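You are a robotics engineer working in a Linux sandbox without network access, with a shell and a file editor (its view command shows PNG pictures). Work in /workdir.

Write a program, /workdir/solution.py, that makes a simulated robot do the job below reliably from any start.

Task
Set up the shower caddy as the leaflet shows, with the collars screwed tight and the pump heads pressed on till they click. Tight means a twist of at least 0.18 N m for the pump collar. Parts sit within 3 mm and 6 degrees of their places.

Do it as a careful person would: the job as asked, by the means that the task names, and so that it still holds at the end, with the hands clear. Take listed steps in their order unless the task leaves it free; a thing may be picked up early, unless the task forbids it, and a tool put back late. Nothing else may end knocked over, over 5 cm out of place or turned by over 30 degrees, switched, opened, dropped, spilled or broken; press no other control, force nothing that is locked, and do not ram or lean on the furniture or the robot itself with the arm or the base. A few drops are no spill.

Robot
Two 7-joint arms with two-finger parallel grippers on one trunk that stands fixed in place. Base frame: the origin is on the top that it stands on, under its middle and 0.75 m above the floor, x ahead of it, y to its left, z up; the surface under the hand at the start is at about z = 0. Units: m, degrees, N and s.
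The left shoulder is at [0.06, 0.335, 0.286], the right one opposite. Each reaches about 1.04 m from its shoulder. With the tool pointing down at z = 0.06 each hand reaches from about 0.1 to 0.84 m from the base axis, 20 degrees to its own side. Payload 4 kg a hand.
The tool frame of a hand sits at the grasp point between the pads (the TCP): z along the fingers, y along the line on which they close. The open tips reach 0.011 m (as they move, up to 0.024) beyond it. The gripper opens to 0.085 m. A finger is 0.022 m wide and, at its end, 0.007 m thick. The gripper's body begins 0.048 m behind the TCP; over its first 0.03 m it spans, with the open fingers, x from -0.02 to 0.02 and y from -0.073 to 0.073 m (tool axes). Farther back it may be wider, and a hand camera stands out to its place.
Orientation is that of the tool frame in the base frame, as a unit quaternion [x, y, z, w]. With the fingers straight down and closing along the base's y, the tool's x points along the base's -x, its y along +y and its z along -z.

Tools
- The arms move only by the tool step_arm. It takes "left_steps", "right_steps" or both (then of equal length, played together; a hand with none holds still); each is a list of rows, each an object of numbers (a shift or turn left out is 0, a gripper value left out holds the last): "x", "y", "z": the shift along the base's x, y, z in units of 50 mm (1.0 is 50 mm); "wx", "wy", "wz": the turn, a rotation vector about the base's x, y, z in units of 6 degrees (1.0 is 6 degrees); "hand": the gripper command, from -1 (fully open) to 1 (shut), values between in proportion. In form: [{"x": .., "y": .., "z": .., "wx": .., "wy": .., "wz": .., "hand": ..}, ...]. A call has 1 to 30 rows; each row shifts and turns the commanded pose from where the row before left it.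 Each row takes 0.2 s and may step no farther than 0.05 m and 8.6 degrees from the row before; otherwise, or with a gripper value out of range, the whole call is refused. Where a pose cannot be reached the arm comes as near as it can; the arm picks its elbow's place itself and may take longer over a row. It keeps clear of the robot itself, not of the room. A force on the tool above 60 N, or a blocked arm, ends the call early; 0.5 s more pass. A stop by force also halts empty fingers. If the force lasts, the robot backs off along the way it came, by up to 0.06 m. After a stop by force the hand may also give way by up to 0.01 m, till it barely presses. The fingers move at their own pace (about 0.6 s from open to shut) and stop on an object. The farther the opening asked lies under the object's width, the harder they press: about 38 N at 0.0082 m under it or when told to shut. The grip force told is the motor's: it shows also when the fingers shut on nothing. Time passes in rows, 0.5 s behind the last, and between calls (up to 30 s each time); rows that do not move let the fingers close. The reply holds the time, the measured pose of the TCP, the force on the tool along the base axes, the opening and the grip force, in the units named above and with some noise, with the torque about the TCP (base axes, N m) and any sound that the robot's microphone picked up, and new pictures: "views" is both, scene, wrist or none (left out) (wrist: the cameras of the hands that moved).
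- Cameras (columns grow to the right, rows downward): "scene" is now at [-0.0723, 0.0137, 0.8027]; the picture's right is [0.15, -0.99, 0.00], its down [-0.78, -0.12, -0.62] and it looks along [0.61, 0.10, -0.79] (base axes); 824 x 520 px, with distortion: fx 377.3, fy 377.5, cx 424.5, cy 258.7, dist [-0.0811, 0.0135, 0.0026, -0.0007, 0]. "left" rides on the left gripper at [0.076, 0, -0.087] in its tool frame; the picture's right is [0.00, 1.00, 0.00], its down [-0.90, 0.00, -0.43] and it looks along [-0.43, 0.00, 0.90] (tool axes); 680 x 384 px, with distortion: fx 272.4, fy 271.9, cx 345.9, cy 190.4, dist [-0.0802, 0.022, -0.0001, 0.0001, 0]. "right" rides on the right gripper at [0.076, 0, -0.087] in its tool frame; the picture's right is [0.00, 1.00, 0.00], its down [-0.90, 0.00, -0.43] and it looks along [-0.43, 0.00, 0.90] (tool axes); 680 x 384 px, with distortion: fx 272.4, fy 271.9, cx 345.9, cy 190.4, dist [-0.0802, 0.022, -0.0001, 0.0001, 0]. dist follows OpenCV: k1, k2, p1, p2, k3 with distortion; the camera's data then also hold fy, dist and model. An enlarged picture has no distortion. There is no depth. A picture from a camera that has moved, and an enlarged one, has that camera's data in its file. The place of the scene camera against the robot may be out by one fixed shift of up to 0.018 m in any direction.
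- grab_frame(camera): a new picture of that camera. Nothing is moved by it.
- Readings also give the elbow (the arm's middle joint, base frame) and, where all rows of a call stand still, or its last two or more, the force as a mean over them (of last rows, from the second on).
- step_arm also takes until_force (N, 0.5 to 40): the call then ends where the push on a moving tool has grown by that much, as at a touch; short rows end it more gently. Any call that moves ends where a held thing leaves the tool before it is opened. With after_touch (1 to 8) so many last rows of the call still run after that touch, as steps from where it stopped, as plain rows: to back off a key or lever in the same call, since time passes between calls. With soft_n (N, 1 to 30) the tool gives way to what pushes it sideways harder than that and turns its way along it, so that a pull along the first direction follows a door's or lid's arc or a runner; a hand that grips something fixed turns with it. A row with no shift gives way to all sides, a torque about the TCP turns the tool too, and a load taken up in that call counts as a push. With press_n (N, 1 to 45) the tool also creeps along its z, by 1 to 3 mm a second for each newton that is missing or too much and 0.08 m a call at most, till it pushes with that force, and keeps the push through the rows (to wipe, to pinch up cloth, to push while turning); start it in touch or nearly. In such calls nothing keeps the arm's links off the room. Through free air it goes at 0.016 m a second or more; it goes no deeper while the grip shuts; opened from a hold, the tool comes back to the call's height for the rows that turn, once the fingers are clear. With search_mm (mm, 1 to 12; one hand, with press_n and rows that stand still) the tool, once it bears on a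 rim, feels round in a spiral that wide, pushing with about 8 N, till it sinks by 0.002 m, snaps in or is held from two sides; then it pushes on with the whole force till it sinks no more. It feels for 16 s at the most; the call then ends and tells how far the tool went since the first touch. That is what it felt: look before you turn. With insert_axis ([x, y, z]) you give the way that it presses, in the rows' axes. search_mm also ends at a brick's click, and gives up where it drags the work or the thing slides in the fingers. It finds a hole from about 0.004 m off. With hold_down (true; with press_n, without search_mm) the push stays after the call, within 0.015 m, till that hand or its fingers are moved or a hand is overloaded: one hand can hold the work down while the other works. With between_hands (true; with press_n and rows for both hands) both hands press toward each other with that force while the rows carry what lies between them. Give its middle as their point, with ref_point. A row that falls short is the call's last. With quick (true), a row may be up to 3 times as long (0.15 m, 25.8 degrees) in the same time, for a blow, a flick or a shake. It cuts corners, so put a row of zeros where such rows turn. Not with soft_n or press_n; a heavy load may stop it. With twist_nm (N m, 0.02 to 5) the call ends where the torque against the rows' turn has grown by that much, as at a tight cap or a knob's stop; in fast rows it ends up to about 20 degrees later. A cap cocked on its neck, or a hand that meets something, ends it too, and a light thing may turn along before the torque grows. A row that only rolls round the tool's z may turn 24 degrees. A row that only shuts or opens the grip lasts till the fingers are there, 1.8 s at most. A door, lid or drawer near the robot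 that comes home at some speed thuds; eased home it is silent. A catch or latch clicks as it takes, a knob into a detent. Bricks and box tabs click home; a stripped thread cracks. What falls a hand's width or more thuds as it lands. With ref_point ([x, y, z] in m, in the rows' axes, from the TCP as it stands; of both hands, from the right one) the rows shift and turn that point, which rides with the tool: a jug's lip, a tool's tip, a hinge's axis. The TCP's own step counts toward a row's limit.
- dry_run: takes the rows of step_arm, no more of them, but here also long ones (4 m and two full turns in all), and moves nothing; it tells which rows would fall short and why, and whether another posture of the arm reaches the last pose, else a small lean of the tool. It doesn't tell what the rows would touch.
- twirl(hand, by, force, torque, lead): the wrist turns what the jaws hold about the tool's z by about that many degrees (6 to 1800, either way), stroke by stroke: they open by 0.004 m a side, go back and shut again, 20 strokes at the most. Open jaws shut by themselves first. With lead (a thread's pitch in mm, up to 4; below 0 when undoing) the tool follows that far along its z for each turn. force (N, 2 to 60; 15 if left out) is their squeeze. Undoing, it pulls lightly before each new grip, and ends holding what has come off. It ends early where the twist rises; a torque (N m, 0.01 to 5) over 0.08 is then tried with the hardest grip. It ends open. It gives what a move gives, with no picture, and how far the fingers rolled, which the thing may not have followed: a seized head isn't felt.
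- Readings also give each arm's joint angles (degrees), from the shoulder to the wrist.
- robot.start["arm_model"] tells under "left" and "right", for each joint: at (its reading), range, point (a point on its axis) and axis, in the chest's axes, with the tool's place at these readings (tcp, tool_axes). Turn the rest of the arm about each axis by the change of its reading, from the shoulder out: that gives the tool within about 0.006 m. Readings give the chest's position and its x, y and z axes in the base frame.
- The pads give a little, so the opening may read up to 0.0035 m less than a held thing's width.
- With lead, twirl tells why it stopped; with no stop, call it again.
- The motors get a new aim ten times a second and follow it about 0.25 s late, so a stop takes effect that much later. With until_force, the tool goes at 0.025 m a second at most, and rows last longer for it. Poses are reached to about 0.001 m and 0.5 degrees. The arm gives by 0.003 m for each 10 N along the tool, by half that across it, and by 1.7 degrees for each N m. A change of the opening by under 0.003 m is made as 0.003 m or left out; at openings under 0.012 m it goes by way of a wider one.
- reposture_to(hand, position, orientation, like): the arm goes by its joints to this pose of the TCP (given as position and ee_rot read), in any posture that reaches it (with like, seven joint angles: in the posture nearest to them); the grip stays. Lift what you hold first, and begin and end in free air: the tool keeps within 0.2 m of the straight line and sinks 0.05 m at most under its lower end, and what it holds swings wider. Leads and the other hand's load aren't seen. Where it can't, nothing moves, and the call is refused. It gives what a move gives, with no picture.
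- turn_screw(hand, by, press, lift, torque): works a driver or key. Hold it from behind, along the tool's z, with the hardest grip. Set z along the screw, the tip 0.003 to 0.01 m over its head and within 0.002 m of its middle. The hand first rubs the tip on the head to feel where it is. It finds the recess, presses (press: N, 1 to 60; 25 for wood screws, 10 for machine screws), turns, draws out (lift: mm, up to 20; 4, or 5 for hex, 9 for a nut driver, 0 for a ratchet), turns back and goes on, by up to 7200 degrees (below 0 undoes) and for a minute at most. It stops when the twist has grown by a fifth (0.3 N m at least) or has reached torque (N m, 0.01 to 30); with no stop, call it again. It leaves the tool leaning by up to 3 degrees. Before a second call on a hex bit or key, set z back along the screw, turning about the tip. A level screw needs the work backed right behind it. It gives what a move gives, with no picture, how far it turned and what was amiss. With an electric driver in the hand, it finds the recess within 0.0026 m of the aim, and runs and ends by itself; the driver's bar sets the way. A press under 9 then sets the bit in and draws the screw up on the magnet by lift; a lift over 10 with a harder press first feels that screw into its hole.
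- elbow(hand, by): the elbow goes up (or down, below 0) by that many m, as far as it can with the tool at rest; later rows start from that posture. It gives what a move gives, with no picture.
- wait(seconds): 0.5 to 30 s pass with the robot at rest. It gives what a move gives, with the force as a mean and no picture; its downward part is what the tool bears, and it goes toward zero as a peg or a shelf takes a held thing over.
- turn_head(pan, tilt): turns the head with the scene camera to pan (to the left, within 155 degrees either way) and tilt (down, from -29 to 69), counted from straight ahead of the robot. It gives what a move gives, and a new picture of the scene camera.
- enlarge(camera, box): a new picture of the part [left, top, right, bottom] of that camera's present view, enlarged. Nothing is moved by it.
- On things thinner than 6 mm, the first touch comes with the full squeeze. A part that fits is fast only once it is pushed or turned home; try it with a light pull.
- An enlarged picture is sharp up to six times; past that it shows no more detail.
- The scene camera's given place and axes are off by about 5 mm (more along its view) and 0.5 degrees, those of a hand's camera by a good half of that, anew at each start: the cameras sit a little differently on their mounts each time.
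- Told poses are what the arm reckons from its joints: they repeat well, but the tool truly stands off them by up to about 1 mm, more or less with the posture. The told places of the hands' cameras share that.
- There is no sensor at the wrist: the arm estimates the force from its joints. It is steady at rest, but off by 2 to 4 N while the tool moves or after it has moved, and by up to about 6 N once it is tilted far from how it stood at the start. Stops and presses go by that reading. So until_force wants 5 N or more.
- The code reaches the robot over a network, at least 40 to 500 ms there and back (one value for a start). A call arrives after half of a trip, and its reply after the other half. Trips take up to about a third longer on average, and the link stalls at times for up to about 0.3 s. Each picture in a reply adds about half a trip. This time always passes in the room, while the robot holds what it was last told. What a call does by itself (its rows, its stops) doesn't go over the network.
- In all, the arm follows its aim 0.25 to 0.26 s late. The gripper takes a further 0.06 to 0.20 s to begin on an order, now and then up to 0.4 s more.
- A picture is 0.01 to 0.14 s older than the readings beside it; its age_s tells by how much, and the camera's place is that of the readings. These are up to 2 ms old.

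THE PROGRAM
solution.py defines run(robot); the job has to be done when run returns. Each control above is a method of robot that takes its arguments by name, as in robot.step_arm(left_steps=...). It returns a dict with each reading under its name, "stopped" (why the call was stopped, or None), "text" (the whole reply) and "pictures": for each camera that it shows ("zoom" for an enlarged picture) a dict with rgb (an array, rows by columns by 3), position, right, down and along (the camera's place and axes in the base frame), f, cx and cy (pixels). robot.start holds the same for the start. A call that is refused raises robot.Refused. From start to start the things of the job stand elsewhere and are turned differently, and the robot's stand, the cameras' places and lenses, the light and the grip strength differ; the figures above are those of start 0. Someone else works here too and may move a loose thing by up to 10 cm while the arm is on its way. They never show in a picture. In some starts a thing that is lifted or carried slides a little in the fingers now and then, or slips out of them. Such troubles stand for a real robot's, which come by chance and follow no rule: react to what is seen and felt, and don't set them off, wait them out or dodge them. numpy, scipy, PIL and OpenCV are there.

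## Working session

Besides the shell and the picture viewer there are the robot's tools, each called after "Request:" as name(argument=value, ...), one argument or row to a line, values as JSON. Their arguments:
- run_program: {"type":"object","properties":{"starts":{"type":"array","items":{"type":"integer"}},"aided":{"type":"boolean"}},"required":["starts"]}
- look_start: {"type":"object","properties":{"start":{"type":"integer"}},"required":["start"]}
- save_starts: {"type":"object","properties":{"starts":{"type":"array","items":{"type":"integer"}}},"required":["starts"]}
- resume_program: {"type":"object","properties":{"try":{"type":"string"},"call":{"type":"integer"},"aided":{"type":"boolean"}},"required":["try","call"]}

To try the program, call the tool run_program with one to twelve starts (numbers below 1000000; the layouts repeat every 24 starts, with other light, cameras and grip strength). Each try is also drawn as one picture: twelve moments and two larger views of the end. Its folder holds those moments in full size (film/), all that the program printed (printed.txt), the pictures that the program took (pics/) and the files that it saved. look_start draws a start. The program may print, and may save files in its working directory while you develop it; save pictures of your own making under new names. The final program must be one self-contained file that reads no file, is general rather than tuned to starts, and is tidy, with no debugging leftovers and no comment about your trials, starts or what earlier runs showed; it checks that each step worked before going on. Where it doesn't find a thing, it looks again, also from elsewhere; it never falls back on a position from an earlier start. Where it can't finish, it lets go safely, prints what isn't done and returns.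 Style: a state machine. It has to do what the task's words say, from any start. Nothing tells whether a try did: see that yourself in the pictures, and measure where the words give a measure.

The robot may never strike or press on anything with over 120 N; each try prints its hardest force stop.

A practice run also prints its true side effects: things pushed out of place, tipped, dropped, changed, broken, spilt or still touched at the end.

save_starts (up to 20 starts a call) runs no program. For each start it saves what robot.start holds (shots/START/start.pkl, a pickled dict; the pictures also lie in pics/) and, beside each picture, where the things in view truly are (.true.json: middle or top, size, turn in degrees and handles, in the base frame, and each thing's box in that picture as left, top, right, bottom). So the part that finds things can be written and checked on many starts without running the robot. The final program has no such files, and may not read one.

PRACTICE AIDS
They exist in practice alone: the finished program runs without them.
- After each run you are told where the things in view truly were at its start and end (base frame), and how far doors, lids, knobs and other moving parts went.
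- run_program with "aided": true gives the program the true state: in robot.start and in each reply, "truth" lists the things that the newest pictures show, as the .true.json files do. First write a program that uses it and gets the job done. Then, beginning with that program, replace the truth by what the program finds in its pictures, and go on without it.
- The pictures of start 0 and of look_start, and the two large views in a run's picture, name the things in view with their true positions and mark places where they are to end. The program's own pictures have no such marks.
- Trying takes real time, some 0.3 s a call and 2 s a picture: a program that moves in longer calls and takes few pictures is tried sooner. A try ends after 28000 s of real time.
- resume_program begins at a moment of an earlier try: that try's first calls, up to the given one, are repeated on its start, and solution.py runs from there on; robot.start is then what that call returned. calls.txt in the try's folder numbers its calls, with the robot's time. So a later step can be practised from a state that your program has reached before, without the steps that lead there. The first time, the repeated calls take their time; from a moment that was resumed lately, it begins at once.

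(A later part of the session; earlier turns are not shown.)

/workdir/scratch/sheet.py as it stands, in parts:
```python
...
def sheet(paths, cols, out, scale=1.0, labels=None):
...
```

```bash
cd /workdir && cat src/f_planning.py
```

```text
# ------------------------------------------------------------------ planning

LEANS = (0, 7, 13, 17, 21, 25, 33, 42, 51, 60, 70, 80, 90, 100, 110, 120, 130, 140, 152, 166, 180)
TIGHTEST = 0.6  # the least share of the room that each part of the hand should have
SHUT = 0.003  # the opening at which the fingertips serve as one


def yawed(count):
    return frame(rotation=turn(Z, np.arange(count) * 360 / count))


def backed(tools, by):
    return shifted(tools, -np.asarray(by)[..., None] * tools[..., :3, 2])


def raised(tools, by):
    return shifted(tools, np.asarray(by)[..., None] * Z)


def ringed(pose, radius):
    """A pose and some more in a level ring round it."""
    return [pose, *shifted(pose, radius * yawed(8)[:, :3, 0])]


@dataclass
class Grip:
    """One way to hold a part."""
    tool: np.ndarray  # in the part's frame
    width: float
    cost: float
    depth: float = 0.0  # how far the fingers reach past the part's nearest point

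    def measured(self, shape):
        cloud, tip = apply(inverse(self.tool), shape.cloud), tip_reach(self.width)
        return replace(self, depth=tip - cloud[np.abs(cloud[:, 0]) < 0.016, 2].min(initial=tip))


def grips(point, width, yaws, reach, spots, cost=0.0, axes=np.eye(3)):
    """Grips about a point (mm), leaning up to reach degrees; spots: (across, from the tip, cost) on the pad."""
    leans = sorted({wrapped(sign * lean) for lean in LEANS for sign in (-1, 1) if lean <= reach})
    return [Grip(frame(np.array(point) * MM, axes @ turn(Z, yaw) @ DOWN @ turn(Y, lean))
                 @ at(across, 0, inset - tip_reach(width * MM) / MM), width * MM, cost + extra + min(abs(lean), 90) / 60)
            for yaw, lean, (across, inset, extra) in itertools.product(yaws, leans, spots)]


@dataclass
class Kind:
    """How one kind of part is handled."""
    name: str
    shape: Shape
    symmetries: np.ndarray
    grips: list  # those with which it may be put in its place
    pickups: list  # further ones, to take it as it lies and hand it over
    lift: float = 0.035  # straight up, to get it out of any holder
    wobble: float = 0.7  # degrees by which it may rock between the pads
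    play: float = 4 * MM  # how far to the side it may seem to be in its seat; wide where the seat confines it

    def __post_init__(self):
        self.grips, self.pickups = self.fitting(self.grips), self.fitting(self.pickups)

    def fitting(self, candidates):
        """The grips in which only the pads touch the part."""
        body, kept = self.shape.hollow or self.shape.solids, []
        for grip in candidates:
            points, needs = hand_points(round(grip.width + MM, 3))
            near = points[:, 2] > -0.11
            if (body.distances(apply(grip.tool, points[near])).min(0) > 0.6 * needs[near] - 0.7 * MM).all():
                kept.append(grip.measured(self.shape))
        return kept

    def takes(self, space, pose):
        """The stations at which an arm could take such a part at a pose."""
        return Stations(space, self.grips + self.pickups, pose @ self.symmetries, self.lift, 0.018)

    def sits(self, pose, seat):
        """Whether a part at this pose is in that seat, with room left for the error of the measurement."""
        axes = [2] if len(self.symmetries) > 4 else [0, 2]
        angles = angle_between((seat @ self.symmetries)[:, :3, axes].swapaxes(1, 2), pose[:3, axes].T)
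        shift = apply(pose, self.shape.middle) - apply(seat, self.shape.middle)
        return norm(shift[:2]) < self.play and abs(shift[2]) < 2.6 * MM and angles.max(1).min() < 4.5


def corners(inset, cost, across=5.5):
    return [(-across, inset, cost), (across, inset, cost)]


def make_kinds():
    """The kinds of parts by name; bottles and plates have one for each colour."""
    low = [(0, 7, 0), (0, 4.5, 0.4), (0, 2.5, 0.9)] + corners(4, 0.7)
    thin = [(0, 4, 0), (0, 2.5, 0.6)] + corners(3, 0.5) + corners(1, 1.2)
    deep = [(0, 14, 0), (0, 4, 0.8), (0, -8, 2)]
    on_end = turn(X, 90)  # makes the fingers close along the part's z

    def either_way_up(shape):
        return np.concatenate([yawed(2), yawed(2) @ shape.upset])

    def along(make, places):
        return [grip for place in places for grip in make(place)]

    kinds = [
        Kind("tube", tube_shape(), yawed(24),
             grips((0, 0, 12), 14, [0], 140, [(0, 8, 0), (0, 5, 0.3)] + corners(5, 0.6)),
             grips((0, 0, -19), 16.3, [0], 140, [(0, 5, 0)] + corners(3, 0.4))
             + along(lambda z: grips((0, 0, z), 5, [0], 140, [(0, 2, 0)] + corners(2, 0.4), 1), (-56, -80)), lift=0.115),
        Kind("collar", collar_shape(), yawed(24),
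             grips((0, 0, 9.5), 33.6, [0], 180, low + corners(1, 1.5)),
             grips((0, 0, 9.2), 18.5, [0, 180], 0, [(0, 10, 0), (0, 0, 0.3), (0, -6, 0.6)], 1.5, on_end), lift=0.045),
        Kind("head", head_shape(), yawed(1),
             grips((0, 0, 17), 23.5, [0, 180], 100, [(0, 12, 0), (0, 7, 0.4), (0, 4, 1)])
             + grips((0, 0, 17), 23.5, [-25, 25, 155, 205], 42, [(0, 12, 0)] + corners(6, 1.5, 6.5), 0.5),
             grips((0, 0, 5), 19, [0, 180], 180, [(0, 4, 0)] + corners(3, 0.3))
             + grips((0, 0, 9.7), 19.4, [0, 180], 180, [(0, 6, 0), (0, 1, 0.4)] + corners(-2.5, 1), 0.5, on_end)
             + along(lambda roll: grips((19, 0, 15.8), 6, [0, 180], 51, corners(3, 0) + corners(1.5, 0.4), 1,
                                        turn(X, roll)), range(0, 360, 15)), wobble=6),
        Kind("dish", dish_shape(), yawed(2),
             along(lambda y: grips((0, y, 17), 58, [90], 60, low, abs(y) / 25), (-25, -12, 0, 12, 25))
             + grips((0, 40.5, 16), 4, [0, 180], 51, low, 2.5),
             along(lambda y: grips((0, y, 6), 58, [90], 180, low[:2], 0.5), (-28, 0, 28))
             + grips((27, 0, 16), 4, [90, -90], 51, low[:2], 2)),
        Kind("grid", grid_shape(), yawed(2),
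             along(lambda y: grips((0, y, 12.5), 57.7, [90], 60, thin, abs(y) / 25), (-25, -12, 0, 12, 25)),
             along(lambda y: grips((0, y, 10.5), 57.7, [90], 180, thin, 0.5), (-30, 0, 30))),
        Kind("soap", soap_shape(), either_way_up(soap_shape()),
             grips((0, 0, 11), 44, [90], 100, low) + grips((0, 0, 11), 70, [0], 100, low, 0.8),
             along(lambda y: grips((0, y, 11), 44, [90], 180, low[:1]), (-22, 22))
             + along(lambda y: grips((0, y, 11), 22, [0], 180, low[:1], 0.5, on_end), (-20, 0, 20)), play=2.6 * MM),
        Kind("brush", brush_shape(), either_way_up(brush_shape()),
             grips((0, 0, 74), 32, [0], 140, [(0, 10, 0), (0, 5, 0.4), (0, 0, 1)])
             + grips((0, 0, 45), 32, [0], 140, [(0, 4, 1)]),
             grips((0, 0, 62), 21, [90], 180, [(0, 4, 0)], 2), wobble=4),
        Kind("leaflet", leaflet_shape(), yawed(1), [],
             along(lambda end: grips((-100, 210 * end, 1.25), 2.5, [0, 180], 51, [(0, 30, 0), (0, 22, 1)], 0,
                                     turn(X, -90 * end)), (-1, 1))),
    ]
    for colour in ORDER:
        kinds.append(Kind(
            colour + " bottle", bottle_shape(colour), yawed(4),
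            along(lambda z: grips((0, 0, z), 50, [0], 140, deep, abs(z - 76) / 45), (84, 76, 62, 45, 20))
            + grips((0, 0, 105), 25.2, [0, 22, 45, 68], 100, [(0, 7, 0)] + corners(6, 0), 2), []))
        kinds.append(Kind(
            colour + " plate", plate_shape(colour), yawed(2),
            along(lambda z: grips((0, 0, z), 50, [90], 140, [(0, 7, 0), (0, 3.5, 0.6), (0, 1, 2)] + corners(6, 0.4)
                                  + corners(4, 1, 7.5), abs(z - 25) / 7), (18, 25, 31)),
            grips((0, 0, 30), 3.7, [0], 60, [(0, 3, 0)], 0.5) + grips((0, 0, 8), 50, [90], 180, [(0, 4, 0), (0, 1, 1)])
            + along(lambda z: grips((0, 0, z), 50, [90], 152, corners(1.5, 2, 8)), (8, 26))
            + grips((0, 0, 17), 34, [0, 180], 25, [(0, 1, 1)] + corners(0, 1.2), 0, on_end)))
    return {kind.name: kind for kind in kinds}


class Space:
    """Clearance checks of one arm against fixed solids and the table."""

    def __init__(self, arm, solids):
        self.arm, self.kinematics, self.solids = arm, arm.kinematics, solids

    def __add__(self, solids):
        return Space(self.arm, self.solids + solids)

    def gaps(self, tools, points):
        """Distances from anything of points that ride with the tool, poses by points."""
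        flat = apply(tools, points).reshape(-1, 3)
        gaps = flat[:, 2].copy()
        extents = np.einsum("nij,nj->ni", np.abs(self.solids.poses[:, :3, :3]), self.solids.halves) + 0.03
        lows, highs = self.solids.poses[:, :3, 3] - extents, self.solids.poses[:, :3, 3] + extents
        near = ((lows < flat.max(0)) & (highs > flat.min(0))).all(1)
        for group in (near & (highs[:, 2] < 0.09), near & (highs[:, 2] >= 0.09)):
            if group.any():
                close = ((flat > lows[group].min(0)) & (flat < highs[group].max(0))).all(1)
                gaps[close] = np.minimum(gaps[close], self.solids.only(group).distances(flat[close]).min(0))
        return gaps.reshape(len(tools), -1)

    def arm_gaps(self, tools, elbows=None):
        points = self.kinematics.link_points(tools, self.kinematics.elbows(tools) if elbows is None else elbows)
        flat = points.reshape(-1, 3)
        gaps = np.minimum(self.solids.distances(flat).min(0, initial=1), flat[:, 2])
        return gaps.reshape(len(tools), -1).min(1) - 0.055

    def room(self, tools, opening):
        """The least room over the poses, as a share of what is needed; the first is tried alone, to fail fast."""
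        points, needs = hand_points(round(opening, 3))
        room = (self.gaps(tools[:1], points) / needs).min()
        if room > TIGHTEST:
            room = min(room, (self.gaps(tools, points) / needs).min(), self.arm_gaps(tools[[0, -1]]).min() / 0.015)
        return room


def posture_cost(kinematics, tools):
    """Zero for easy poses, rising toward the joints' limits; inf beyond them."""
    joints, margin = kinematics.solve(tools)
    cost = np.exp(-np.maximum(margin, 0) / 8) + np.abs(joints[..., 6]) / 400 + 0.4 * np.exp(-(joints[..., 5] / 15) ** 2)
    return np.where(margin > 0, cost + np.maximum(angle_between(tools[..., :3, 2], -Z) - 20, 0) / 50, np.inf)


def crowding(room):
    return 2.5 * np.exp(1.8 * (TIGHTEST - room)) if room > TIGHTEST else np.inf


@dataclass(order=True)
class Station:
    """Where an arm takes or leaves a part."""
    cost: float
    arm: Arm = field(compare=False)
    grip: Grip = field(compare=False)
    tool: np.ndarray = field(compare=False)
    opening: float = field(compare=False)  # to come or go with
    back: float = field(compare=False)  # the straight way along the fingers without the part
    rise: float = field(compare=False)  # the straight way up or down with it

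    @property
    def clear(self):
        return backed(self.tool, self.back)

    @property
    def above(self):
        return raised(self.tool, self.rise)


@dataclass(order=True)
class Plan:
    """One arm's move of a part; after a hand-over, then is the other arm's. With no leave it is only picked up."""
    cost: float
    part: Thing = field(compare=False)
    grasp: np.ndarray = field(compare=False)  # the tool in the part's frame
    take: Station = field(compare=False)
    leave: Station = field(compare=False, default=None)
    then: "Plan" = field(compare=False, default=None)

    @property
    def arm(self):
        return self.take.arm

    @property
    def goal(self):
        return self.leave.tool @ inverse(self.grasp)


class Stations:
    """All the tool poses for some grips on a part at some poses, checked for room when they are asked for."""

    def __init__(self, space, choices, poses, rise, margin):
        self.space, self.choices, self.rise = space, choices, rise
        self.tools = poses @ np.array([grip.tool for grip in choices])[:, None]
        self.backs = np.array([grip.depth + margin for grip in choices])
        self.bounds = sum(posture_cost(space.kinematics, tools) for tools in
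                          (self.tools, backed(self.tools, self.backs[:, None]), raised(self.tools, rise))) / 3
        self.bounds += np.array([[grip.cost / 2] for grip in choices])
        self.best = functools.lru_cache(maxsize=None)(self.cheapest)

    def checked(self, index, variant):
        """The station for one grip and pose with the best opening, or None if there is no room."""
        space, grip, tool, back = self.space, self.choices[index], self.tools[index, variant], self.backs[index]
        shut = space.room(raised(tool, np.linspace(0, self.rise, 4)), grip.width)
        best, least = None, np.inf
        for extra, cost in ((0.016, 0), (0.009, 0.4), (0.005, 1.3)) if shut > TIGHTEST else ():
            opening = round(min(grip.width + extra, OPEN), 3)
            room = min(shut, space.room(backed(tool, back * np.linspace(0, 1, 5) ** 1.5), opening))
            if cost + crowding(room) < least:
                best, least = opening, cost + crowding(room)
            if room > 0.9 * min(shut, 2):
                break
        if best is None:
            return None
        eye = (backed(tool, back / 2) @ space.arm.mount)[:3, 3]
        hidden = space.solids.hide(eye, dome(apply(tool, tip_reach(grip.width) * Z) + 0.005 * Z, 0.018)).mean()
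        return Station(self.bounds[index, variant] + least + 1.5 * hidden, space.arm, grip, tool, best, back, self.rise)

    def cheapest(self, index):
        best = None
        for variant in np.argsort(self.bounds[index]):
            if self.bounds[index, variant] >= (best.cost - 0.25 if best else np.inf):
                break
            best = min(filter(None, (best, self.checked(index, variant))), default=None)
        return best

    def each_grip(self):
        return sorted(filter(None, map(self.best, range(len(self.choices)))))

    def each_pose(self):
        return sorted(filter(None, (self.checked(*where) for where in np.argwhere(np.isfinite(self.bounds)))))


def transfers(part, takes, leaves, whim=0.0, extra=0.0):
    """Plans for one arm to move a part between two sets of stations, cheapest first; whim varies the order."""
    count = len(leaves.choices)
    extras = extra + whim * RANDOM.exponential(size=count)
    bounds = extras + takes.bounds[:count].min(1) + leaves.bounds.min(1)
    ready = []
    for index in np.argsort(bounds)[:np.isfinite(bounds).sum()]:
        while ready and ready[0].cost < bounds[index] + 0.4:
            yield heapq.heappop(ready)
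        take = takes.best(index)
        leave = take and leaves.best(index)
        if leave:
            cost = extras[index] + take.cost + leave.cost
            heapq.heappush(ready, Plan(cost, part, inverse(part.pose) @ take.tool, take, leave))
    yield from sorted(ready)


def in_air(arm, grip, tool):
    """A station with nothing under the part, as for a hand-over."""
    return Station(0, arm, grip, tool, round(min(grip.width + 0.012, OPEN), 3), grip.depth + 0.025, 0)


def mutual_room(first, second):
    """The room that each of two hands on one part has, coming or going past the other, less 2 mm for errors."""
    rooms = []
    for one, other in ((first, second), (second, first)):
        solids = hand_shape(round(other.grip.width, 3)).solids.moved(other.tool)
        for opening, by in ((one.grip.width, 0), (one.opening, 0), (one.opening, 0.015), (one.opening, one.back)):
            points, needs = hand_points(round(opening, 3))
            rooms.append(((solids.distances(apply(backed(one.tool, by), points)).min(0) - 2 * MM) / needs).min())
            if rooms[-1] < TIGHTEST:
                return 0
    return min(rooms)


def hand_overs(part, kind, takes, leaves, spaces, whim=0.0):
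    """Plans in which one arm takes the part and the other puts it in its place."""
    symmetries = kind.symmetries[::max(len(kind.symmetries) // 8, 1)]
    grasps = np.reshape([symmetries @ leave.grip.tool for leave in leaves], (-1, 4, 4))
    leaves = [leave for leave in leaves for _ in symmetries]
    probes = np.array([apply(grasp, hand_probes(leave.grip.width)) for grasp, leave in zip(grasps, leaves)])
    pairs = []
    for take in takes if leaves else ():
        grasp = inverse(part.pose) @ take.tool
        solids = hand_shape(round(take.grip.width, 3)).solids.moved(grasp)
        gaps = solids.distances(probes.reshape(-1, 3)).min(0).reshape(len(probes), -1).min(1)
        pairs += [(take.cost + leaves[i].cost + 3 * np.exp(-gaps[i] / 0.008) + whim * RANDOM.exponential(),
                   take, in_air(take.arm, take.grip, grasp), in_air(leaves[i].arm, leaves[i].grip, grasps[i]), leaves[i])
                  for i in np.argsort(-gaps)[:min((gaps > 0.005).sum(), 12)] if leaves[i].arm is not take.arm]
    for cost, take, give, receive, leave in sorted(pairs, key=lambda pair: pair[0])[:600]:
        if mutual_room(give, receive) > TIGHTEST:
            place = meeting_place(give, receive, spaces)
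            if place is not None:
                then = Plan(cost, part, receive.tool, replace(receive, tool=place @ receive.tool), leave)
                yield Plan(cost, part, give.tool, take, replace(give, tool=place @ give.tool), then)


def meeting_place(give, receive, spaces):
    """A pose of the part in the air at which both arms hold it with ease, or None."""
    places = frame(RANDOM.uniform((0.3, -0.2, 0.18), (0.65, 0.2, 0.34), (2000, 3)),
                   Rotation.random(2000, RANDOM).as_matrix())
    cost = 2 * places[:, 2, 3] + sum(posture_cost(hand.arm.kinematics, places @ tool) / 2
                                     for hand in (give, receive) for tool in (hand.tool, hand.clear))
    for place in places[np.argsort(cost)[:min(np.isfinite(cost).sum(), 25)]]:
        if all(spaces[one.arm].room(place @ np.array([one.tool, one.clear]), one.opening) > 2
               and Space(one.arm, other.arm.solids_at(place @ other.tool)).arm_gaps((place @ one.tool)[None]) > 0.04
               for one, other in ((give, receive), (receive, give))):
            return place
    return None


def resting_places(part, table, around):
    """Poses in which a part could be put down on free table: upright if it stands so, else the lowest first."""
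    shape = part.shape
    grid = np.array(list(itertools.product(spaced(0.2, 0.8, 0.04), spaced(-0.6, 0.6, 0.04), [0.01])))
    room = np.minimum(around.distances(grid).min(0), table.inset(grid) - 0.05) - shape.radius
    cost = norm(grid - part.middle) + norm(grid - (0.42, 0, 0)) - 5 * np.minimum(room, 0.07)
    places = grid[np.argsort(cost + 9 * (room < 0.02))[:12:3]]
    rests = frame(rotation=ON_ANY_FACE) @ frame(-shape.middle)
    heights = -apply(rests, shape.hull)[..., 2].min(1)
    foot = shape.hull[shape.hull[:, 2] < shape.hull[:, 2].min() + MM]
    stands = np.ptp(foot[:, :2], axis=0).min() > 0.6 * heights[0]
    for i, place in itertools.product(np.argsort(heights - stands * (np.arange(len(rests)) == 0)), places):
        yield frame(np.r_[place[:2], heights[i]]) @ yawed(12) @ rests[i]


def dense(start, end, extra_turns=0):
    """Close poses along a straight move."""
    length, angle = sweep(start, end, extra_turns, np.ones(1))[1]
    return sweep(start, end, extra_turns, np.linspace(0, 1, int(length / 0.014 + angle / 6) + 2))[0]


@dataclass
class Route:
    legs: list  # for each straight move, the poses of its rows
    joints: np.ndarray  # at its end


def plan_route(space, start, joints, goal, opening, load=np.zeros((0, 3)), tries=40):
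    """A clear way between two poses, as low and direct as can be found; else None."""
    points, needs = hand_points(round(opening, 3), coarse=True)
    points, needs = np.vstack([points, load]), np.r_[needs, np.full(len(load), 2 * MM)]
    ends = np.array([start, goal])
    spare = np.minimum(np.minimum((space.gaps(ends, points) - needs).min(1), space.arm_gaps(ends)), 0.015)

    def leg(first, joints, last):
        change = difference(first, last)
        if norm(change) < 1e-4:
            return Route([], joints)
        plumb = norm(np.delete(change, 2)) < 1e-4
        for extra_turns in (0, -np.sign(joints[6]) * space.kinematics.side):
            tools = dense(first, last, extra_turns)
            away = np.array([norm(apply(tools, points[::40]) - apply(end, points[::40])).mean(1) for end in ends])
            wanted = np.minimum((spare[:, None] - 2 * MM + 0.15 * away).min(0), 0 if plumb and not extra_turns else 0.015)
            if len(tools) > 80 or any(((space.gaps(tools[i:i + 8], points) - needs).min(1) < wanted[i:i + 8]).any()
                                      for i in range(0, len(tools), 8)):
                return None
            tracked = space.kinematics.track(joints, tools)
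            if tracked:
                clear = (space.arm_gaps(tools, tracked[1]) > wanted).all()
                return Route([paced(first, last, extra_turns)], tracked[0]) if clear else None
        return None

    def up_to(pose, height):
        return raised(pose, max(height - pose[2, 3], 0))

    def wander(pose):
        """A random pose higher up, perhaps farther back, to the side, leaning less or turned."""
        back, aside, upright, turned = RANDOM.random(4) < (0.4, 0.5, 0.5, 0.3)
        shift = aside * RANDOM.normal(size=3) * (0.07, 0.07, 0) - back * RANDOM.uniform(0, 0.1) * pose[:3, 2]
        swing = np.radians(angle_between(pose[:3, 2], -Z)) * unit(np.cross(pose[:3, 2], -Z))
        pose = nudged(pose, np.r_[shift, upright * RANDOM.uniform(0.2, 1.2) * swing]) @ at(yaw=turned * RANDOM.normal() * 70)
        return up_to(pose, min(pose[2, 3] + RANDOM.uniform(0, 0.22), 0.45))

    def joins(first, last):
        joints, margins = space.kinematics.solve(np.array([first, last]))
        return margins[1] > 0 and leg(first, joints[0], last)

    def detours():
        yield []
        for height in np.arange(min(start[2, 3], goal[2, 3]) + 0.02, 0.46, 0.03):
            yield [up_to(start, height), up_to(goal, height)]
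        trees = [[start]], [[goal]]  # the clear chains of poses that lead away from each end
        for side in [0, 1] * tries:
            chain, far = (tree[RANDOM.integers(len(tree))] for tree in (trees[side], trees[1 - side]))
            via = wander(chain[-1])
            if len(chain) < 4 and joins(chain[-1], via):
                trees[side].append(chain + [via])
                if joins(far[-1], via):
                    yield (chain[1:] + [via] + far[:0:-1])[::1 - 2 * side]

    for vias in detours():
        stops, route = [start, *vias, goal], Route([], joints)
        for first, last in zip(stops, stops[1:]):
            more = leg(first, route.joints, last)
            if more is None:
                break
            route = Route(route.legs + more.legs, more.joints)
        else:
            return route
    return None


def rehearse(plan, spaces, giver=Solids()):
    """Whether the arms get through the whole plan from where they are."""
    arm, take, leave, shape = plan.arm, plan.take, plan.leave, plan.part.shape
    space, joints = spaces[arm], arm.joints
    if not arm.load:
        crowded = space + giver + shape.solids.moved(take.tool @ inverse(plan.grasp))
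        way = plan_route(crowded, arm.tool, joints, take.clear, take.opening)
        lifted = way and arm.kinematics.track(
            way.joints, np.concatenate([dense(take.clear, take.tool), dense(take.tool, take.above)]))
        if not lifted or not leave:
            return bool(lifted)
        joints = lifted[0]
    way = plan_route(space, take.above, joints, leave.above, take.grip.width, apply(inverse(plan.grasp), shape.cloud))
    done = way and arm.kinematics.track(
        way.joints, np.concatenate([dense(leave.above, leave.tool), dense(leave.tool, leave.clear)]))
    return bool(done) and (not plan.then or rehearse(plan.then, spaces, arm.solids_at(leave.tool)))


def drags(part, kind, spaces, table):
    """Ways to slide a part that can't be taken to where it can, under the fingertips: arm, first and last pose."""
    cloud, middle = apply(part.pose, part.shape.cloud), part.middle
    top = np.r_[middle[:2], cloud[norm((cloud - middle)[:, :2]) < 0.016, 2].max()]
    yaws, leans = np.array(list(itertools.product(range(0, 360, 4), (-55, -45, -35, -20, 0, 20, 35, 45, 55))), float).T
    tools = backed(frame(top + 5 * MM * Z, turn(Z, yaws) @ DOWN @ turn(Y, leans)), tip_reach(SHUT) - 5 * MM)
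    tools = shifted(tools, 6 * MM * np.sign(leans)[:, None] * tools[:, :3, 0])  # the pads' lower corners bear
    tools = {arm: tools[[space.room(tool[None], SHUT) > 1 for tool in tools]] for arm, space in spaces.items()}
    shifts = np.concatenate([length * yawed(16)[:, :3, 0] for length in (0.025, 0.045, 0.08)])
    order = norm((middle + shifts)[:, :2] - (0.45, 0)) + 0.8 * norm(shifts) + RANDOM.uniform(0, 0.01, len(shifts))
    cloud[:, 2] = np.maximum(cloud[:, 2], cloud[:, 2].min() + 5 * MM)
    for enough, shift, (arm, space) in itertools.product((10, 1), shifts[np.argsort(order)], spaces.items()):
        way = np.linspace(0, 1, 6)[:, None] * shift
        gaps = space.gaps(frame(way), cloud)
        if gaps.min() < min(gaps[0].min() - MM, 3 * MM) or table.inset(middle + shift) < part.shape.radius:
            continue
        cost = sum(posture_cost(space.kinematics, raised(shifted(tools[arm], end), by))
                   for end in way[::5] for by in (0, 0.025))
        fitting = [tool for tool in tools[arm][np.argsort(cost)[:min(np.isfinite(cost).sum(), 40)]]
                   if space.room(shifted(tool, way[:0:-1]), SHUT) > 1]
        takes = kind.takes(space, shifted(part.pose, shift))
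        if fitting and sum(bool(takes.best(index)) for index in np.argsort(takes.bounds.min(1))[:120]) >= enough:
            for tool in fitting[:12]:
                if plan_route(space + part.solids, arm.tool, arm.joints, raised(tool, 0.025), SHUT):
                    yield arm, tool, shifted(tool, shift)


def viewpoints(arm, space, hiders, middle, probes, distance, slants, taken=(), variety=0.0):
    """Tool poses for a look at some points, best first, with their costs. taken: camera poses of earlier looks."""
    angles = np.array(list(itertools.product(range(0, 360, 20), slants, range(0, 360, 60))), float)
    rotations = turn(Z, angles[:, 0]) @ turn(Y, 180 - angles[:, 1]) @ turn(Z, angles[:, 2])
    cameras = frame(middle - distance * rotations[..., 2], rotations @ turn(X, -8))
    tools = cameras @ inverse(arm.mount)
    cost = posture_cost(arm.kinematics, tools) + norm(tools[:, :3, 3] - arm.tool[:3, 3])
    cost += np.abs(arm.kinematics.solve(tools)[0][:, 6] - arm.joints[6]) / 200
    cost += 30 * np.maximum(0.2 - np.minimum(tools[:, 0, 3], arm.kinematics.wrist(tools)[:, 0]), 0)
    for pose in taken:
        cost += 4 * np.exp(-(angle_between(middle - cameras[:, :3, 3], middle - pose[:3, 3]) / 25) ** 2)
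        cost += variety * np.exp(-(angle_between(cameras[:, :3, 0], pose[:3, 0]) / 70) ** 2)
    cost += np.repeat([8 * hiders.hide(eye, probes).mean() for eye in cameras[::6, :3, 3]], 6)
    points, needs = hand_points(arm.opening, coarse=True)
    for i in np.argsort(cost)[:np.isfinite(cost).sum()]:
        if min((space.gaps(tools[i, None], points) - needs).min(), space.arm_gaps(tools[i, None])[0]) > 0.012:
            yield cost[i], arm, tools[i]
```

```bash
cd /workdir && cat src/e_robot.py; head -5 runs/039_start124/calls.txt | cut -c1-200; ls runs/039_start124/pics | head -6
```

```text
# ---------------------------------------------------------- driving the robot

DOWN = np.diag([1.0, -1.0, -1.0])  # fingers down, hand camera on the side away from the robot


class Setback(Exception):
    """A step did not work; the state machine looks again and tries anew."""


class Mishap(Setback):
    """Something fell, was bumped or was moved, so things may no longer be where they were."""


def rod(start, end, radius):
    along = unit(end - start)
    across = unit(np.cross(along, (0.3, 0.5, 0.1)))
    pose = frame((start + end) / 2, np.c_[across, np.cross(along, across), along])
    return Solids(pose, (radius, radius, norm(end - start) / 2 + 0.7 * radius), [True])


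def hand_command(opening):
    return float(np.clip(1 - 2 * opening / OPEN, -1, 1))


class Arm:
    """One arm with its gripper and hand camera, and its latest readings."""

    def __init__(self, name, robot):
        self.name, self.robot = name, robot
        self.load = None  # the thing in the fingers
        self.hold = None  # its pose in the tool frame
        self.held_width = 0.0  # the opening when it was taken
        self.heard = ""  # the sounds during its calls
        self.read(robot.start)
        self.kinematics = Kinematics(name, robot.start, self.tool)
        self.home = frame((0.40, 0.46 * self.kinematics.side, 0.41), DOWN)
        self.camera = Camera()
        self.lens = View(robot.start["pictures"][name], self.camera)
        self.told_mount = inverse(self.tool) @ self.lens.told

    def read(self, reply):
        value = {key[len(self.name) + 1:]: np.array(v) for key, v in reply.items() if key.startswith(self.name + "_")}
        self.tool = frame(value["position"], Rotation.from_quat(value["ee_rot"]).as_matrix())
        self.width = float(np.clip(value["width"], 0, OPEN))
        self.joints, self.elbow = value["joint angles"], value["elbow"]

    @property
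    def opening(self):
        return round(self.width, 3)

    @property
    def parked(self):
        return self.error(self.home) < 0.02

    @property
    def has_load(self):
        return self.width > max(self.held_width - 0.008, 0.5 * self.held_width)

    def check_load(self):
        if not self.has_load:
            raise Mishap("it has slipped out of the fingers")

    @property
    def mount(self):
        return self.told_mount @ self.camera.mount

    def solids_at(self, tool, elbow=None):
        elbow = self.kinematics.elbows(tool) if elbow is None else elbow
        return (hand_shape(self.opening).solids.moved(tool) + rod(self.kinematics.shoulder, elbow, 0.06)
                + rod(elbow, self.kinematics.wrist(tool), 0.055))

    @property
    def solids(self):
        return self.solids_at(self.tool, self.elbow)

    def call(self, control, **arguments):
        reply = getattr(self.robot, control)(**arguments)
        self.read(reply)
        self.heard += " ".join(line for line in reply["text"].splitlines() if line.startswith("heard"))
        if self.load:
            self.load.pose = self.tool @ self.hold
        return reply

    def step(self, rows, **options):
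        """Play rows, in as many calls as it takes, till one is stopped."""
        for first in range(0, len(rows), 30):
            reply = self.call("step_arm", **{self.name + "_steps": rows[first:first + 30]}, **options)
            if reply["stopped"]:
                break
        return reply

    def follow(self, poses, opening=None, settle=1):
        """Move through free air; anything that stops the move is a mishap."""
        rows = as_rows(self.tool, poses) + [{} for _ in range(settle)]
        if opening is not None:
            rows[0]["hand"] = hand_command(opening)
        reply = self.step(rows)
        if reply["stopped"]:
            raise Mishap(f"the {self.name} arm was stopped: {reply['stopped']}")

    def straight(self, goal, stride=0.03, **options):
        self.follow(paced(self.tool, goal, stride=stride), **options)

    def error(self, goal):
        """How far the tool is off a pose, counting a degree as two millimetres."""
        twist = difference(goal, self.tool)
        return norm(twist[:3]) + 2 * MM * np.degrees(norm(twist[3:]))

    def feel(self, goal, axis, force=6):
        """Line up with a pose along an axis and go there slowly. True if something was met on the way."""
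        length = max((goal - self.tool)[:3, 3] @ axis, MM)
        left = np.r_[np.arange(0, min(length, 0.03), 0.003), np.arange(0.03, length, 0.005)][::-1]
        poses = shifted(goal, -left[:, None] * axis)
        reply = self.step(as_rows(self.tool, [*paced(self.tool, poses[0], stride=0.01), *poses[1:]]), until_force=force)
        return bool(reply["stopped"])

    def push_down(self, force, seconds, slant=0.13, **options):
        """Push with the aim slanted toward the shoulder, since the arm gives way outward as well as upward."""
        axis = unit(slant * unit((self.kinematics.shoulder - self.tool[:3, 3]) * (1, 1, 0)) - Z)
        self.step([{} for _ in range(round(seconds / 0.2))], press_n=force, insert_axis=axis.tolist(), **options)

    def ease(self, slant=0.18):
        """Take back a push; till then the arm aims deeper than it stands."""
        self.push_down(2, 1.8, slant)

    def grip(self, opening):
        self.step([{"hand": hand_command(opening)}, {}])

    def raise_elbow(self, slack):
        sunk = self.kinematics.elbows(self.tool)[2] - self.elbow[2]
        if sunk > slack:
            self.call("elbow", hand=self.name, by=float(sunk))

    def reposture(self, goal):
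        """Go by the joints, into the posture that the plans count on."""
        self.call("reposture_to", hand=self.name, position=goal[:3, 3].tolist(),
                  orientation=Rotation.from_matrix(goal[:3, :3]).as_quat().tolist(),
                  like=self.kinematics.solve(goal)[0].tolist())


class Rig:
    """Both arms and the head."""

    def __init__(self, robot):
        self.robot = robot
        self.arms = [Arm(name, robot) for name in ("left", "right")]
        self.scene, self.lens = Camera(slop=0.8 * MM, play=12 * MM), None
        self.feet = sum((rod(arm.kinematics.shoulder * (1, 1, 0), arm.kinematics.shoulder, 0.065) for arm in self.arms),
                        rod(np.zeros(3), 0.25 * Z, 0.065))
        self.body = self.feet + rod(np.zeros(3), 0.75 * Z, 0.065)

    def other(self, arm):
        return self.arms[arm is self.arms[0]]

    @property
    def solids(self):
        return (self.arms[0].solids + self.arms[1].solids + self.feet).grown(MM)

    def overview(self):
        self.lens = View(self.robot.turn_head(pan=0, tilt=56)["pictures"]["scene"], self.scene, self.solids)
        return self.lens

    def enlarged(self, name, lens, points):
        picture = self.robot.enlarge(camera=name, box=lens.box_round(points))["pictures"]["zoom"]
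        return View(picture, lens.camera, self.solids)

    def glance(self, points):
        """The scene camera's picture of some points."""
        return self.enlarged("scene", self.lens, points)

    def shoot(self, arm, points):
        """A hand camera's picture of some points."""
        arm.lens.told = arm.tool @ arm.told_mount
        return self.enlarged(arm.name, arm.lens, points)

    def stereo(self, arm, points):
        return [self.shoot(arm, points), self.glance(points)]


def dome(middle, radius):
    """Points on the upper half of a sphere."""
    directions = np.array(list(itertools.product((-1, 0, 1), (-1, 0, 1), (0, 1))), float)
    return middle + radius * unit(directions)
1 4.8 s step_arm
2 6.7 s step_arm
3 13.7 s reposture_to
4 21.0 s reposture_to
5 22.6 s turn_head
000_left.json
000_left.png
000_right.json
000_right.png
000_scene.json
000_scene.png
```

```bash
cd /workdir && awk '{printf "%s:%s:%s ", $1,$2,substr($4,1,4)}' runs/039_start124/calls.txt | fold -w 220 | head -22; ls runs/039_start124/pics | grep png | sed -n '1,140p' | tr '\n' ' '; cat runs/039_start124/pics/050_*.json | head -30; cat scratch/sheet.py
```

```text
1:4.8:step 2:6.7:step 3:13.7:repo 4:21.0:repo 5:22.6:turn 6:25.2:enla 7:25.9:enla 8:26.5:enla 9:27.1:enla 10:27.8:enla 11:31.9:step 12:32.3:enla 13:34.9:step 14:35.3:enla 15:39.7:step 16:40.1:enla 17:46.4:step 18:46.8:en
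la 19:51.9:step 20:54.4:step 21:54.8:enla 22:57.4:step 23:57.8:enla 24:61.4:step 25:61.8:enla 26:66.8:step 27:67.2:enla 28:83.2:step 29:83.6:enla 30:88.4:step 31:88.8:enla 32:96.0:step 33:97.1:step 34:97.5:enla 35:103.1:
step 36:107.0:step 37:107.5:enla 38:112.5:step 39:112.9:enla 40:120.0:step 41:121.6:step 42:122.0:enla 43:152.0:step 44:152.4:enla 45:155.0:step 46:155.4:enla 47:159.7:step 48:163.0:step 49:163.5:enla 50:166.0:step 51:16
6.4:enla 52:169.9:elbo 53:173.7:step 54:174.1:enla 55:174.7:enla 56:179.8:step 57:181.8:step 58:183.9:step 59:185.9:step 60:188.4:step 61:190.6:step 62:191.0:enla 63:191.6:enla 64:194.4:step 65:197.6:step 66:199.3:step 6
7:201.4:step 68:201.9:enla 69:202.5:enla 70:205.5:step 71:205.9:enla 72:206.6:enla 73:211.8:step 74:214.0:step 75:216.1:step 76:218.1:step 77:221.3:step 78:223.4:step 79:223.8:enla 80:224.5:enla 81:227.4:step 82:230.6:st
ep 83:232.3:step 84:234.5:step 85:234.9:enla 86:235.5:enla 87:237.7:step 88:243.6:step 89:245.6:step 90:246.1:enla 91:246.7:enla 92:251.8:step 93:253.9:step 94:256.0:step 95:258.4:step 96:262.9:step 97:265.0:step 98:265.
4:enla 99:266.0:enla 100:271.1:step 101:273.5:step 102:273.9:enla 103:276.3:step 104:279.2:step 105:281.1:step 106:282.9:step 107:283.3:enla 108:285.3:elbo 109:287.7:step 110:292.0:step 111:295.4:step 112:297.0:step 113:
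297.4:enla 114:298.1:enla 115:301.1:step 116:304.8:step 117:306.9:step 118:307.4:enla 119:311.0:step 120:311.4:enla 121:313.9:step 122:317.4:step 123:321.2:step 124:322.5:step 125:323.0:enla 126:323.6:enla 127:328.4:step
 128:330.5:step 129:330.9:enla 130:337.6:step 131:338.0:enla 132:340.4:step 133:343.1:step 134:348.2:step 135:349.5:step 136:351.6:step 137:354.1:step 138:358.8:step 139:360.8:step 140:365.3:step 141:365.7:enla 142:366.4
:enla 143:367.0:enla 144:374.1:step 145:376.1:step 146:376.5:enla 147:377.1:enla 148:380.4:step 149:384.3:step 150:384.7:enla 151:387.7:step 152:392.8:step 153:395.1:step 154:395.6:enla 155:399.4:step 156:404.7:step 157:
406.7:step 158:411.3:step 159:413.3:step 160:419.9:step 161:422.0:step 162:423.5:step 163:425.2:step 164:427.5:step 165:430.5:step 166:435.3:step 167:438.1:elbo 168:441.4:repo 169:441.9:enla 170:442.5:enla 171:443.1:enla
 172:448.2:step 173:448.7:enla 174:452.3:step 175:452.7:enla 176:453.3:enla 177:459.3:step 178:460.7:turn 179:461.4:enla 180:467.8:step 181:468.2:enla 182:472.2:step 183:472.7:enla 184:473.3:enla 185:478.3:step 186:482.7
:step 187:483.1:enla 188:483.7:enla 189:491.5:step 190:491.9:enla 191:495.7:step 192:496.1:enla 193:496.8:enla 194:502.4:step 195:506.2:step 196:506.7:enla 197:507.4:enla 198:513.3:step 199:513.7:enla 200:517.3:step 201:
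517.7:enla 202:518.3:enla 203:522.6:step 204:523.0:enla 205:523.6:enla 206:532.0:step 207:534.5:repo 208:537.4:step 209:537.9:enla 210:538.5:enla 211:548.5:step 212:548.9:enla 213:549.5:enla 214:556.1:elbo 215:557.8:step
 216:564.7:step 217:566.4:step 218:567.9:step 219:568.3:enla 220:569.0:enla 221:576.2:step 222:576.6:enla 223:577.2:enla 224:584.3:step 225:587.7:step 226:588.1:enla 227:588.8:enla 228:598.3:step 229:598.8:enla 230:599.4
:enla 231:607.8:step 232:610.9:step 233:611.4:enla 234:612.0:enla 235:615.8:step 236:616.2:enla 237:621.4:step 238:621.9:enla 239:622.5:enla 240:628.0:step 241:629.5:turn 242:630.2:enla 243:636.0:step 244:636.4:enla 245:
639.8:step 246:640.2:enla 247:640.8:enla 248:645.7:step 249:646.1:enla 250:646.7:enla 251:654.0:step 252:654.4:enla 253:659.2:step 254:659.6:enla 255:660.2:enla 256:665.1:step 257:665.5:enla 258:666.1:enla 259:673.5:step
 260:673.9:enla 261:677.5:step 262:677.9:enla 263:678.6:enla 264:684.2:step 265:690.8:step 266:692.9:step 267:695.0:step 268:695.4:enla 269:696.1:enla 270:702.2:elbo 271:704.8:step 272:705.2:enla 273:705.8:enla 274:712.6
:step 275:713.0:enla 276:713.6:enla 277:720.3:step 278:720.7:enla 279:721.3:enla 280:731.1:step 281:731.5:enla 282:732.1:enla 283:739.3:step 284:739.7:enla 285:740.4:enla 286:746.3:step 287:746.8:enla 288:752.0:step 289:
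752.4:enla 290:753.0:enla 291:757.4:step 292:760.6:repo 293:764.0:step 294:764.4:enla 295:765.0:enla 296:772.6:step 297:777.4:step 298:777.9:enla 299:778.5:enla 300:782.5:step 301:782.9:enla 302:787.4:step 303:789.8:elbo
 304:790.2:enla 305:790.8:enla 306:796.1:step 307:797.5:turn 308:798.2:enla 309:804.9:step 310:805.3:enla 311:809.5:step 312:809.9:enla 313:810.5:enla 314:817.7:step 315:821.2:step 316:821.6:enla 317:822.3:enla 318:830.0
:step 319:835.1:step 320:835.6:enla 321:836.2:enla 322:846.4:step 323:846.8:enla 324:847.4:enla 325:855.6:step 326:856.0:enla 327:856.7:enla 328:864.3:step 329:868.7:step 330:869.1:enla 331:869.8:enla 332:878.4:step 333:
000_left.png 000_right.png 000_scene.png 008_scene.png 009_zoom.png 010_zoom.png 011_zoom.png 012_zoom.png 013_zoom.png 016_zoom.png 019_zoom.png 021_zoom.png 025_zoom.png 029_zoom.png 032_zoom.png 034_zoom.png 037_zoom.png 040_zoom.png 043_zoom.png 047_zoom.png 051_zoom.png 054_zoom.png 058_zoom.png 061_zoom.png 063_zoom.png 067_zoom.png 069_zoom.png 073_zoom.png 074_zoom.png 082_zoom.png 083_zoom.png 089_zoom.png 090_zoom.png 093_zoom.png 094_zoom.png 1003_zoom.png 1004_zoom.png 1007_scene.png 1008_zoom.png 1010_zoom.png 1011_zoom.png 1014_zoom.png 1015_zoom.png 1017_zoom.png 1018_zoom.png 1023_zoom.png 1028_zoom.png 1029_zoom.png 102_zoom.png 1031_zoom.png 1032_zoom.png 1035_zoom.png 1036_zoom.png 1039_zoom.png 103_zoom.png 1040_zoom.png 1042_zoom.png 1043_zoom.png 1045_zoom.png 1047_zoom.png 1048_zoom.png 1051_zoom.png 1052_zoom.png 1055_zoom.png 1057_zoom.png 1058_zoom.png 1062_zoom.png 1063_zoom.png 1065_zoom.png 1066_zoom.png 1069_zoom.png 1070_zoom.png 1073_zoom.png 1075_zoom.png 1076_zoom.png 1078_scene.png 1079_zoom.png 1081_zoom.png 1083_zoom.png 1084_zoom.png 1086_zoom.png 1087_zoom.png 1090_zoom.png 1094_zoom.png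 1095_zoom.png 109_zoom.png 1100_zoom.png 1102_zoom.png 1103_zoom.png 1105_zoom.png 1108_zoom.png 1109_zoom.png 110_zoom.png 1112_zoom.png 1113_zoom.png 1115_zoom.png 1116_zoom.png 1117_zoom.png 1118_scene.png 1119_zoom.png 1121_zoom.png 1123_zoom.png 1124_zoom.png 1127_zoom.png 1128_zoom.png 1130_zoom.png 1131_zoom.png 1133_zoom.png 1135_zoom.png 1136_zoom.png 1138_zoom.png 1139_zoom.png 1141_zoom.png 1142_zoom.png 1146_zoom.png 1147_zoom.png 1150_zoom.png 1151_zoom.png 1153_zoom.png 1154_zoom.png 1158_zoom.png 1159_zoom.png 115_zoom.png 1162_zoom.png 1163_zoom.png 1165_zoom.png 1166_zoom.png 116_zoom.png 1170_scene.png 1171_zoom.png 1173_zoom.png 1177_zoom.png 1178_zoom.png 1181_zoom.png 1182_zoom.png 1187_zoom.png 1188_zoom.png 1189_zoom.png 1190_scene.png 1191_zoom.png import sys, cv2, numpy as np
def sheet(paths, cols, out, scale=1.0, labels=None):
    ims=[cv2.imread(p) if isinstance(p,str) else p for p in paths]
    ims=[cv2.resize(i,None,fx=scale,fy=scale,interpolation=cv2.INTER_AREA if scale<1 else cv2.INTER_CUBIC) for i in ims]
    h=max(i.shape[0] for i in ims); w=max(i.shape[1] for i in ims)
    rows=(len(ims)+cols-1)//cols
    S=np.zeros((rows*h,cols*w,3),np.uint8)
    for k,i in enumerate(ims):
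        r,c=divmod(k,cols); S[r*h:r*h+i.shape[0],c*w:c*w+i.shape[1]]=i
        if labels: cv2.putText(S,str(labels[k]),(c*w+4,r*h+16),cv2.FONT_HERSHEY_SIMPLEX,0.55,(0,255,255),2)
    cv2.imwrite(out,S)
if __name__=='__main__':
    out=sys.argv[1]; cols=int(sys.argv[2]); sc=float(sys.argv[3])
    import os
    sheet(sys.argv[4:],cols,out,sc,[os.path.basename(p) if len(set(map(os.path.basename,sys.argv[4:])))>1 else p for p in sys.argv[4:]])cat: 'runs/039_start124/pics/050_*.json': No such file or directory
```

```bash
cd /workdir && cat > dev/shots.py <<'EOF'
# python3 dev/shots.py RUN_start first last [cols scale] : the pictures of a clean run between two call numbers
import sys, glob, os, cv2, json
sys.path.insert(0,'scratch'); from sheet import sheet
def index(run):
    calls=[l.split() for l in open(f'runs/{run}/calls.txt')]
    shots=[(int(c[0]),c[1]) for c in calls if c[3] in('enlarge','turn_head','grab_frame')]
    pics=sorted([p for p in glob.glob(f'runs/{run}/pics/*.png') if not os.path.basename(p).startswith('000')],key=lambda p:int(os.path.basename(p).split('_')[0]))
    return [(n,t,p) for (n,t),p in zip(shots,pics)]
if __name__=='__main__':
    run,a,b=sys.argv[1],int(sys.argv[2]),int(sys.argv[3]); cols=int(sys.argv[4]) if len(sys.argv)>4 else 5; W=int(sys.argv[5]) if len(sys.argv)>5 else 300
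    sel=[s for s in index(run) if a<=s[0]<=b]
    ims=[]
    for n,t,p in sel:
        i=cv2.imread(p); s=W/max(i.shape[1],i.shape[0]*1.15); ims.append(cv2.resize(i,None,fx=s,fy=s,interpolation=cv2.INTER_AREA))
    sheet(ims,cols,'scratch/o.png',1,[f'{n} {t}s' for n,t,p in sel])
EOF
python3 dev/shots.py 039_start124 90 171 6 260; cat runs/039_start124/pics/102_zoom.json
```

```text
{"position": [0.5047, -0.0771, 0.2087], "right": [0.9906, 0.1364, -0.0043], "down": [0.1247, -0.8917, 0.4351], "along": [0.0555, -0.4316, -0.9004], "f": 285.1, "cx": 347.4, "cy": 185.2, "age_s": 0.032}
```

View /workdir/scratch/o.png

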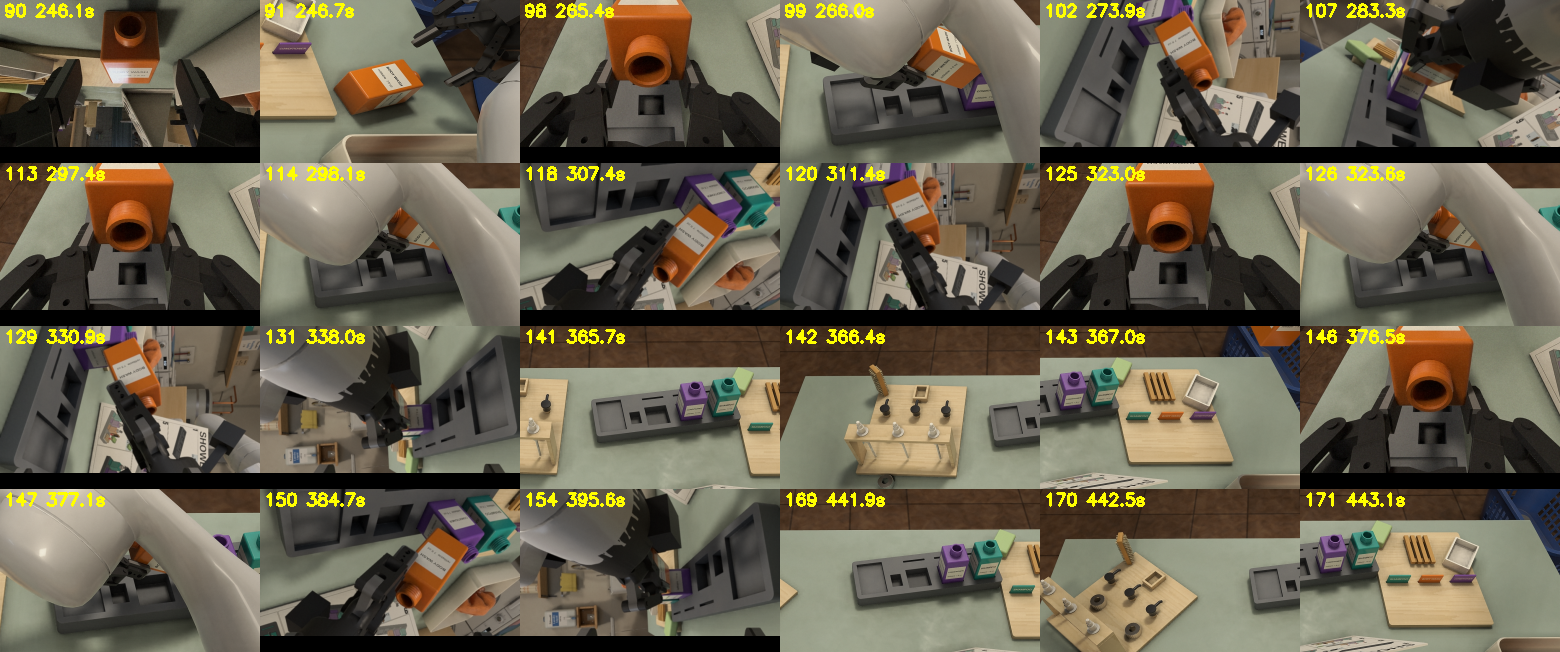

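```bash
cd /workdir && python3 - <<'EOF'
import cv2, numpy as np
a=cv2.imread('runs/039_start123/film.png')[600:]; b=cv2.imread('runs/039_start125/film.png')[600:]
cv2.imwrite('scratch/o.png',np.vstack([a,b]))
EOF
grep -n twirl runs/039_start123/calls.txt | tail -1;  grep -n twirl runs/039_start125/calls.txt | tail -1; grep turn_head runs/039_start123/calls.txt | tr '\n' ' '; echo; grep turn_head runs/039_start125/calls.txt | tr '\n' ' '
```

```text
261:261 830.8 s twirl
266:266 784.1 s twirl
5 24.0 s turn_head 317 924.0 s turn_head 465 1224.2 s turn_head 
5 22.8 s turn_head 337 908.9 s turn_head 465 1157.2 s turn_head 556 1371.5 s turn_head 669 1603.1 s turn_head 751 1776.5 s turn_head 846 1973.9 s turn_head 959 2205.9 s turn_head 1088 2479.6 s turn_head 1130 2583.7 s turn_head 1228 2828.0 s turn_head 1315 3013.9 s turn_head 1400 3194.0 s turn_head 1512 3411.3 s turn_head 1612 3617.4 s turn_head 
```

View /workdir/scratch/o.png

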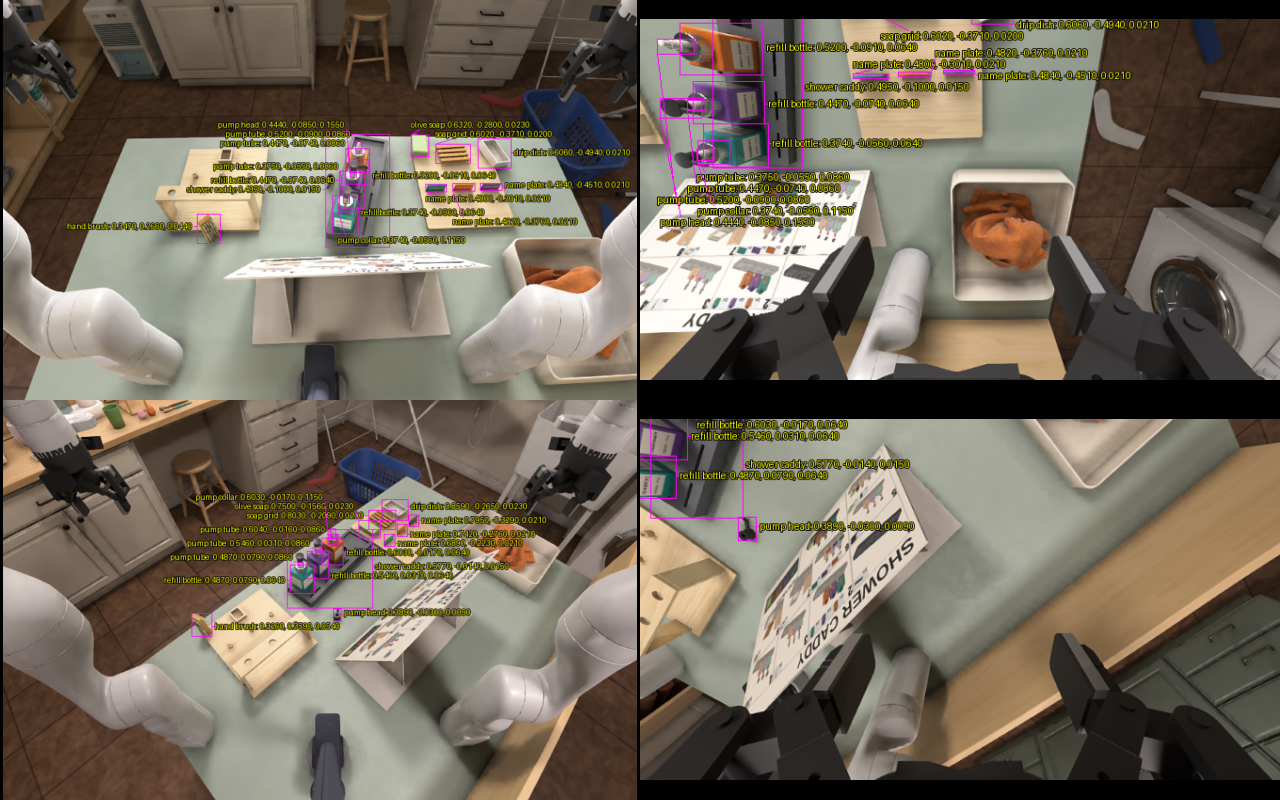

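```bash
cd /workdir && python3 dev/shots.py 039_start123 300 352 6 260 && cp scratch/o.png scratch/o1.png && python3 dev/shots.py 039_start125 305 385 7 225
```

```text
(no output)
```

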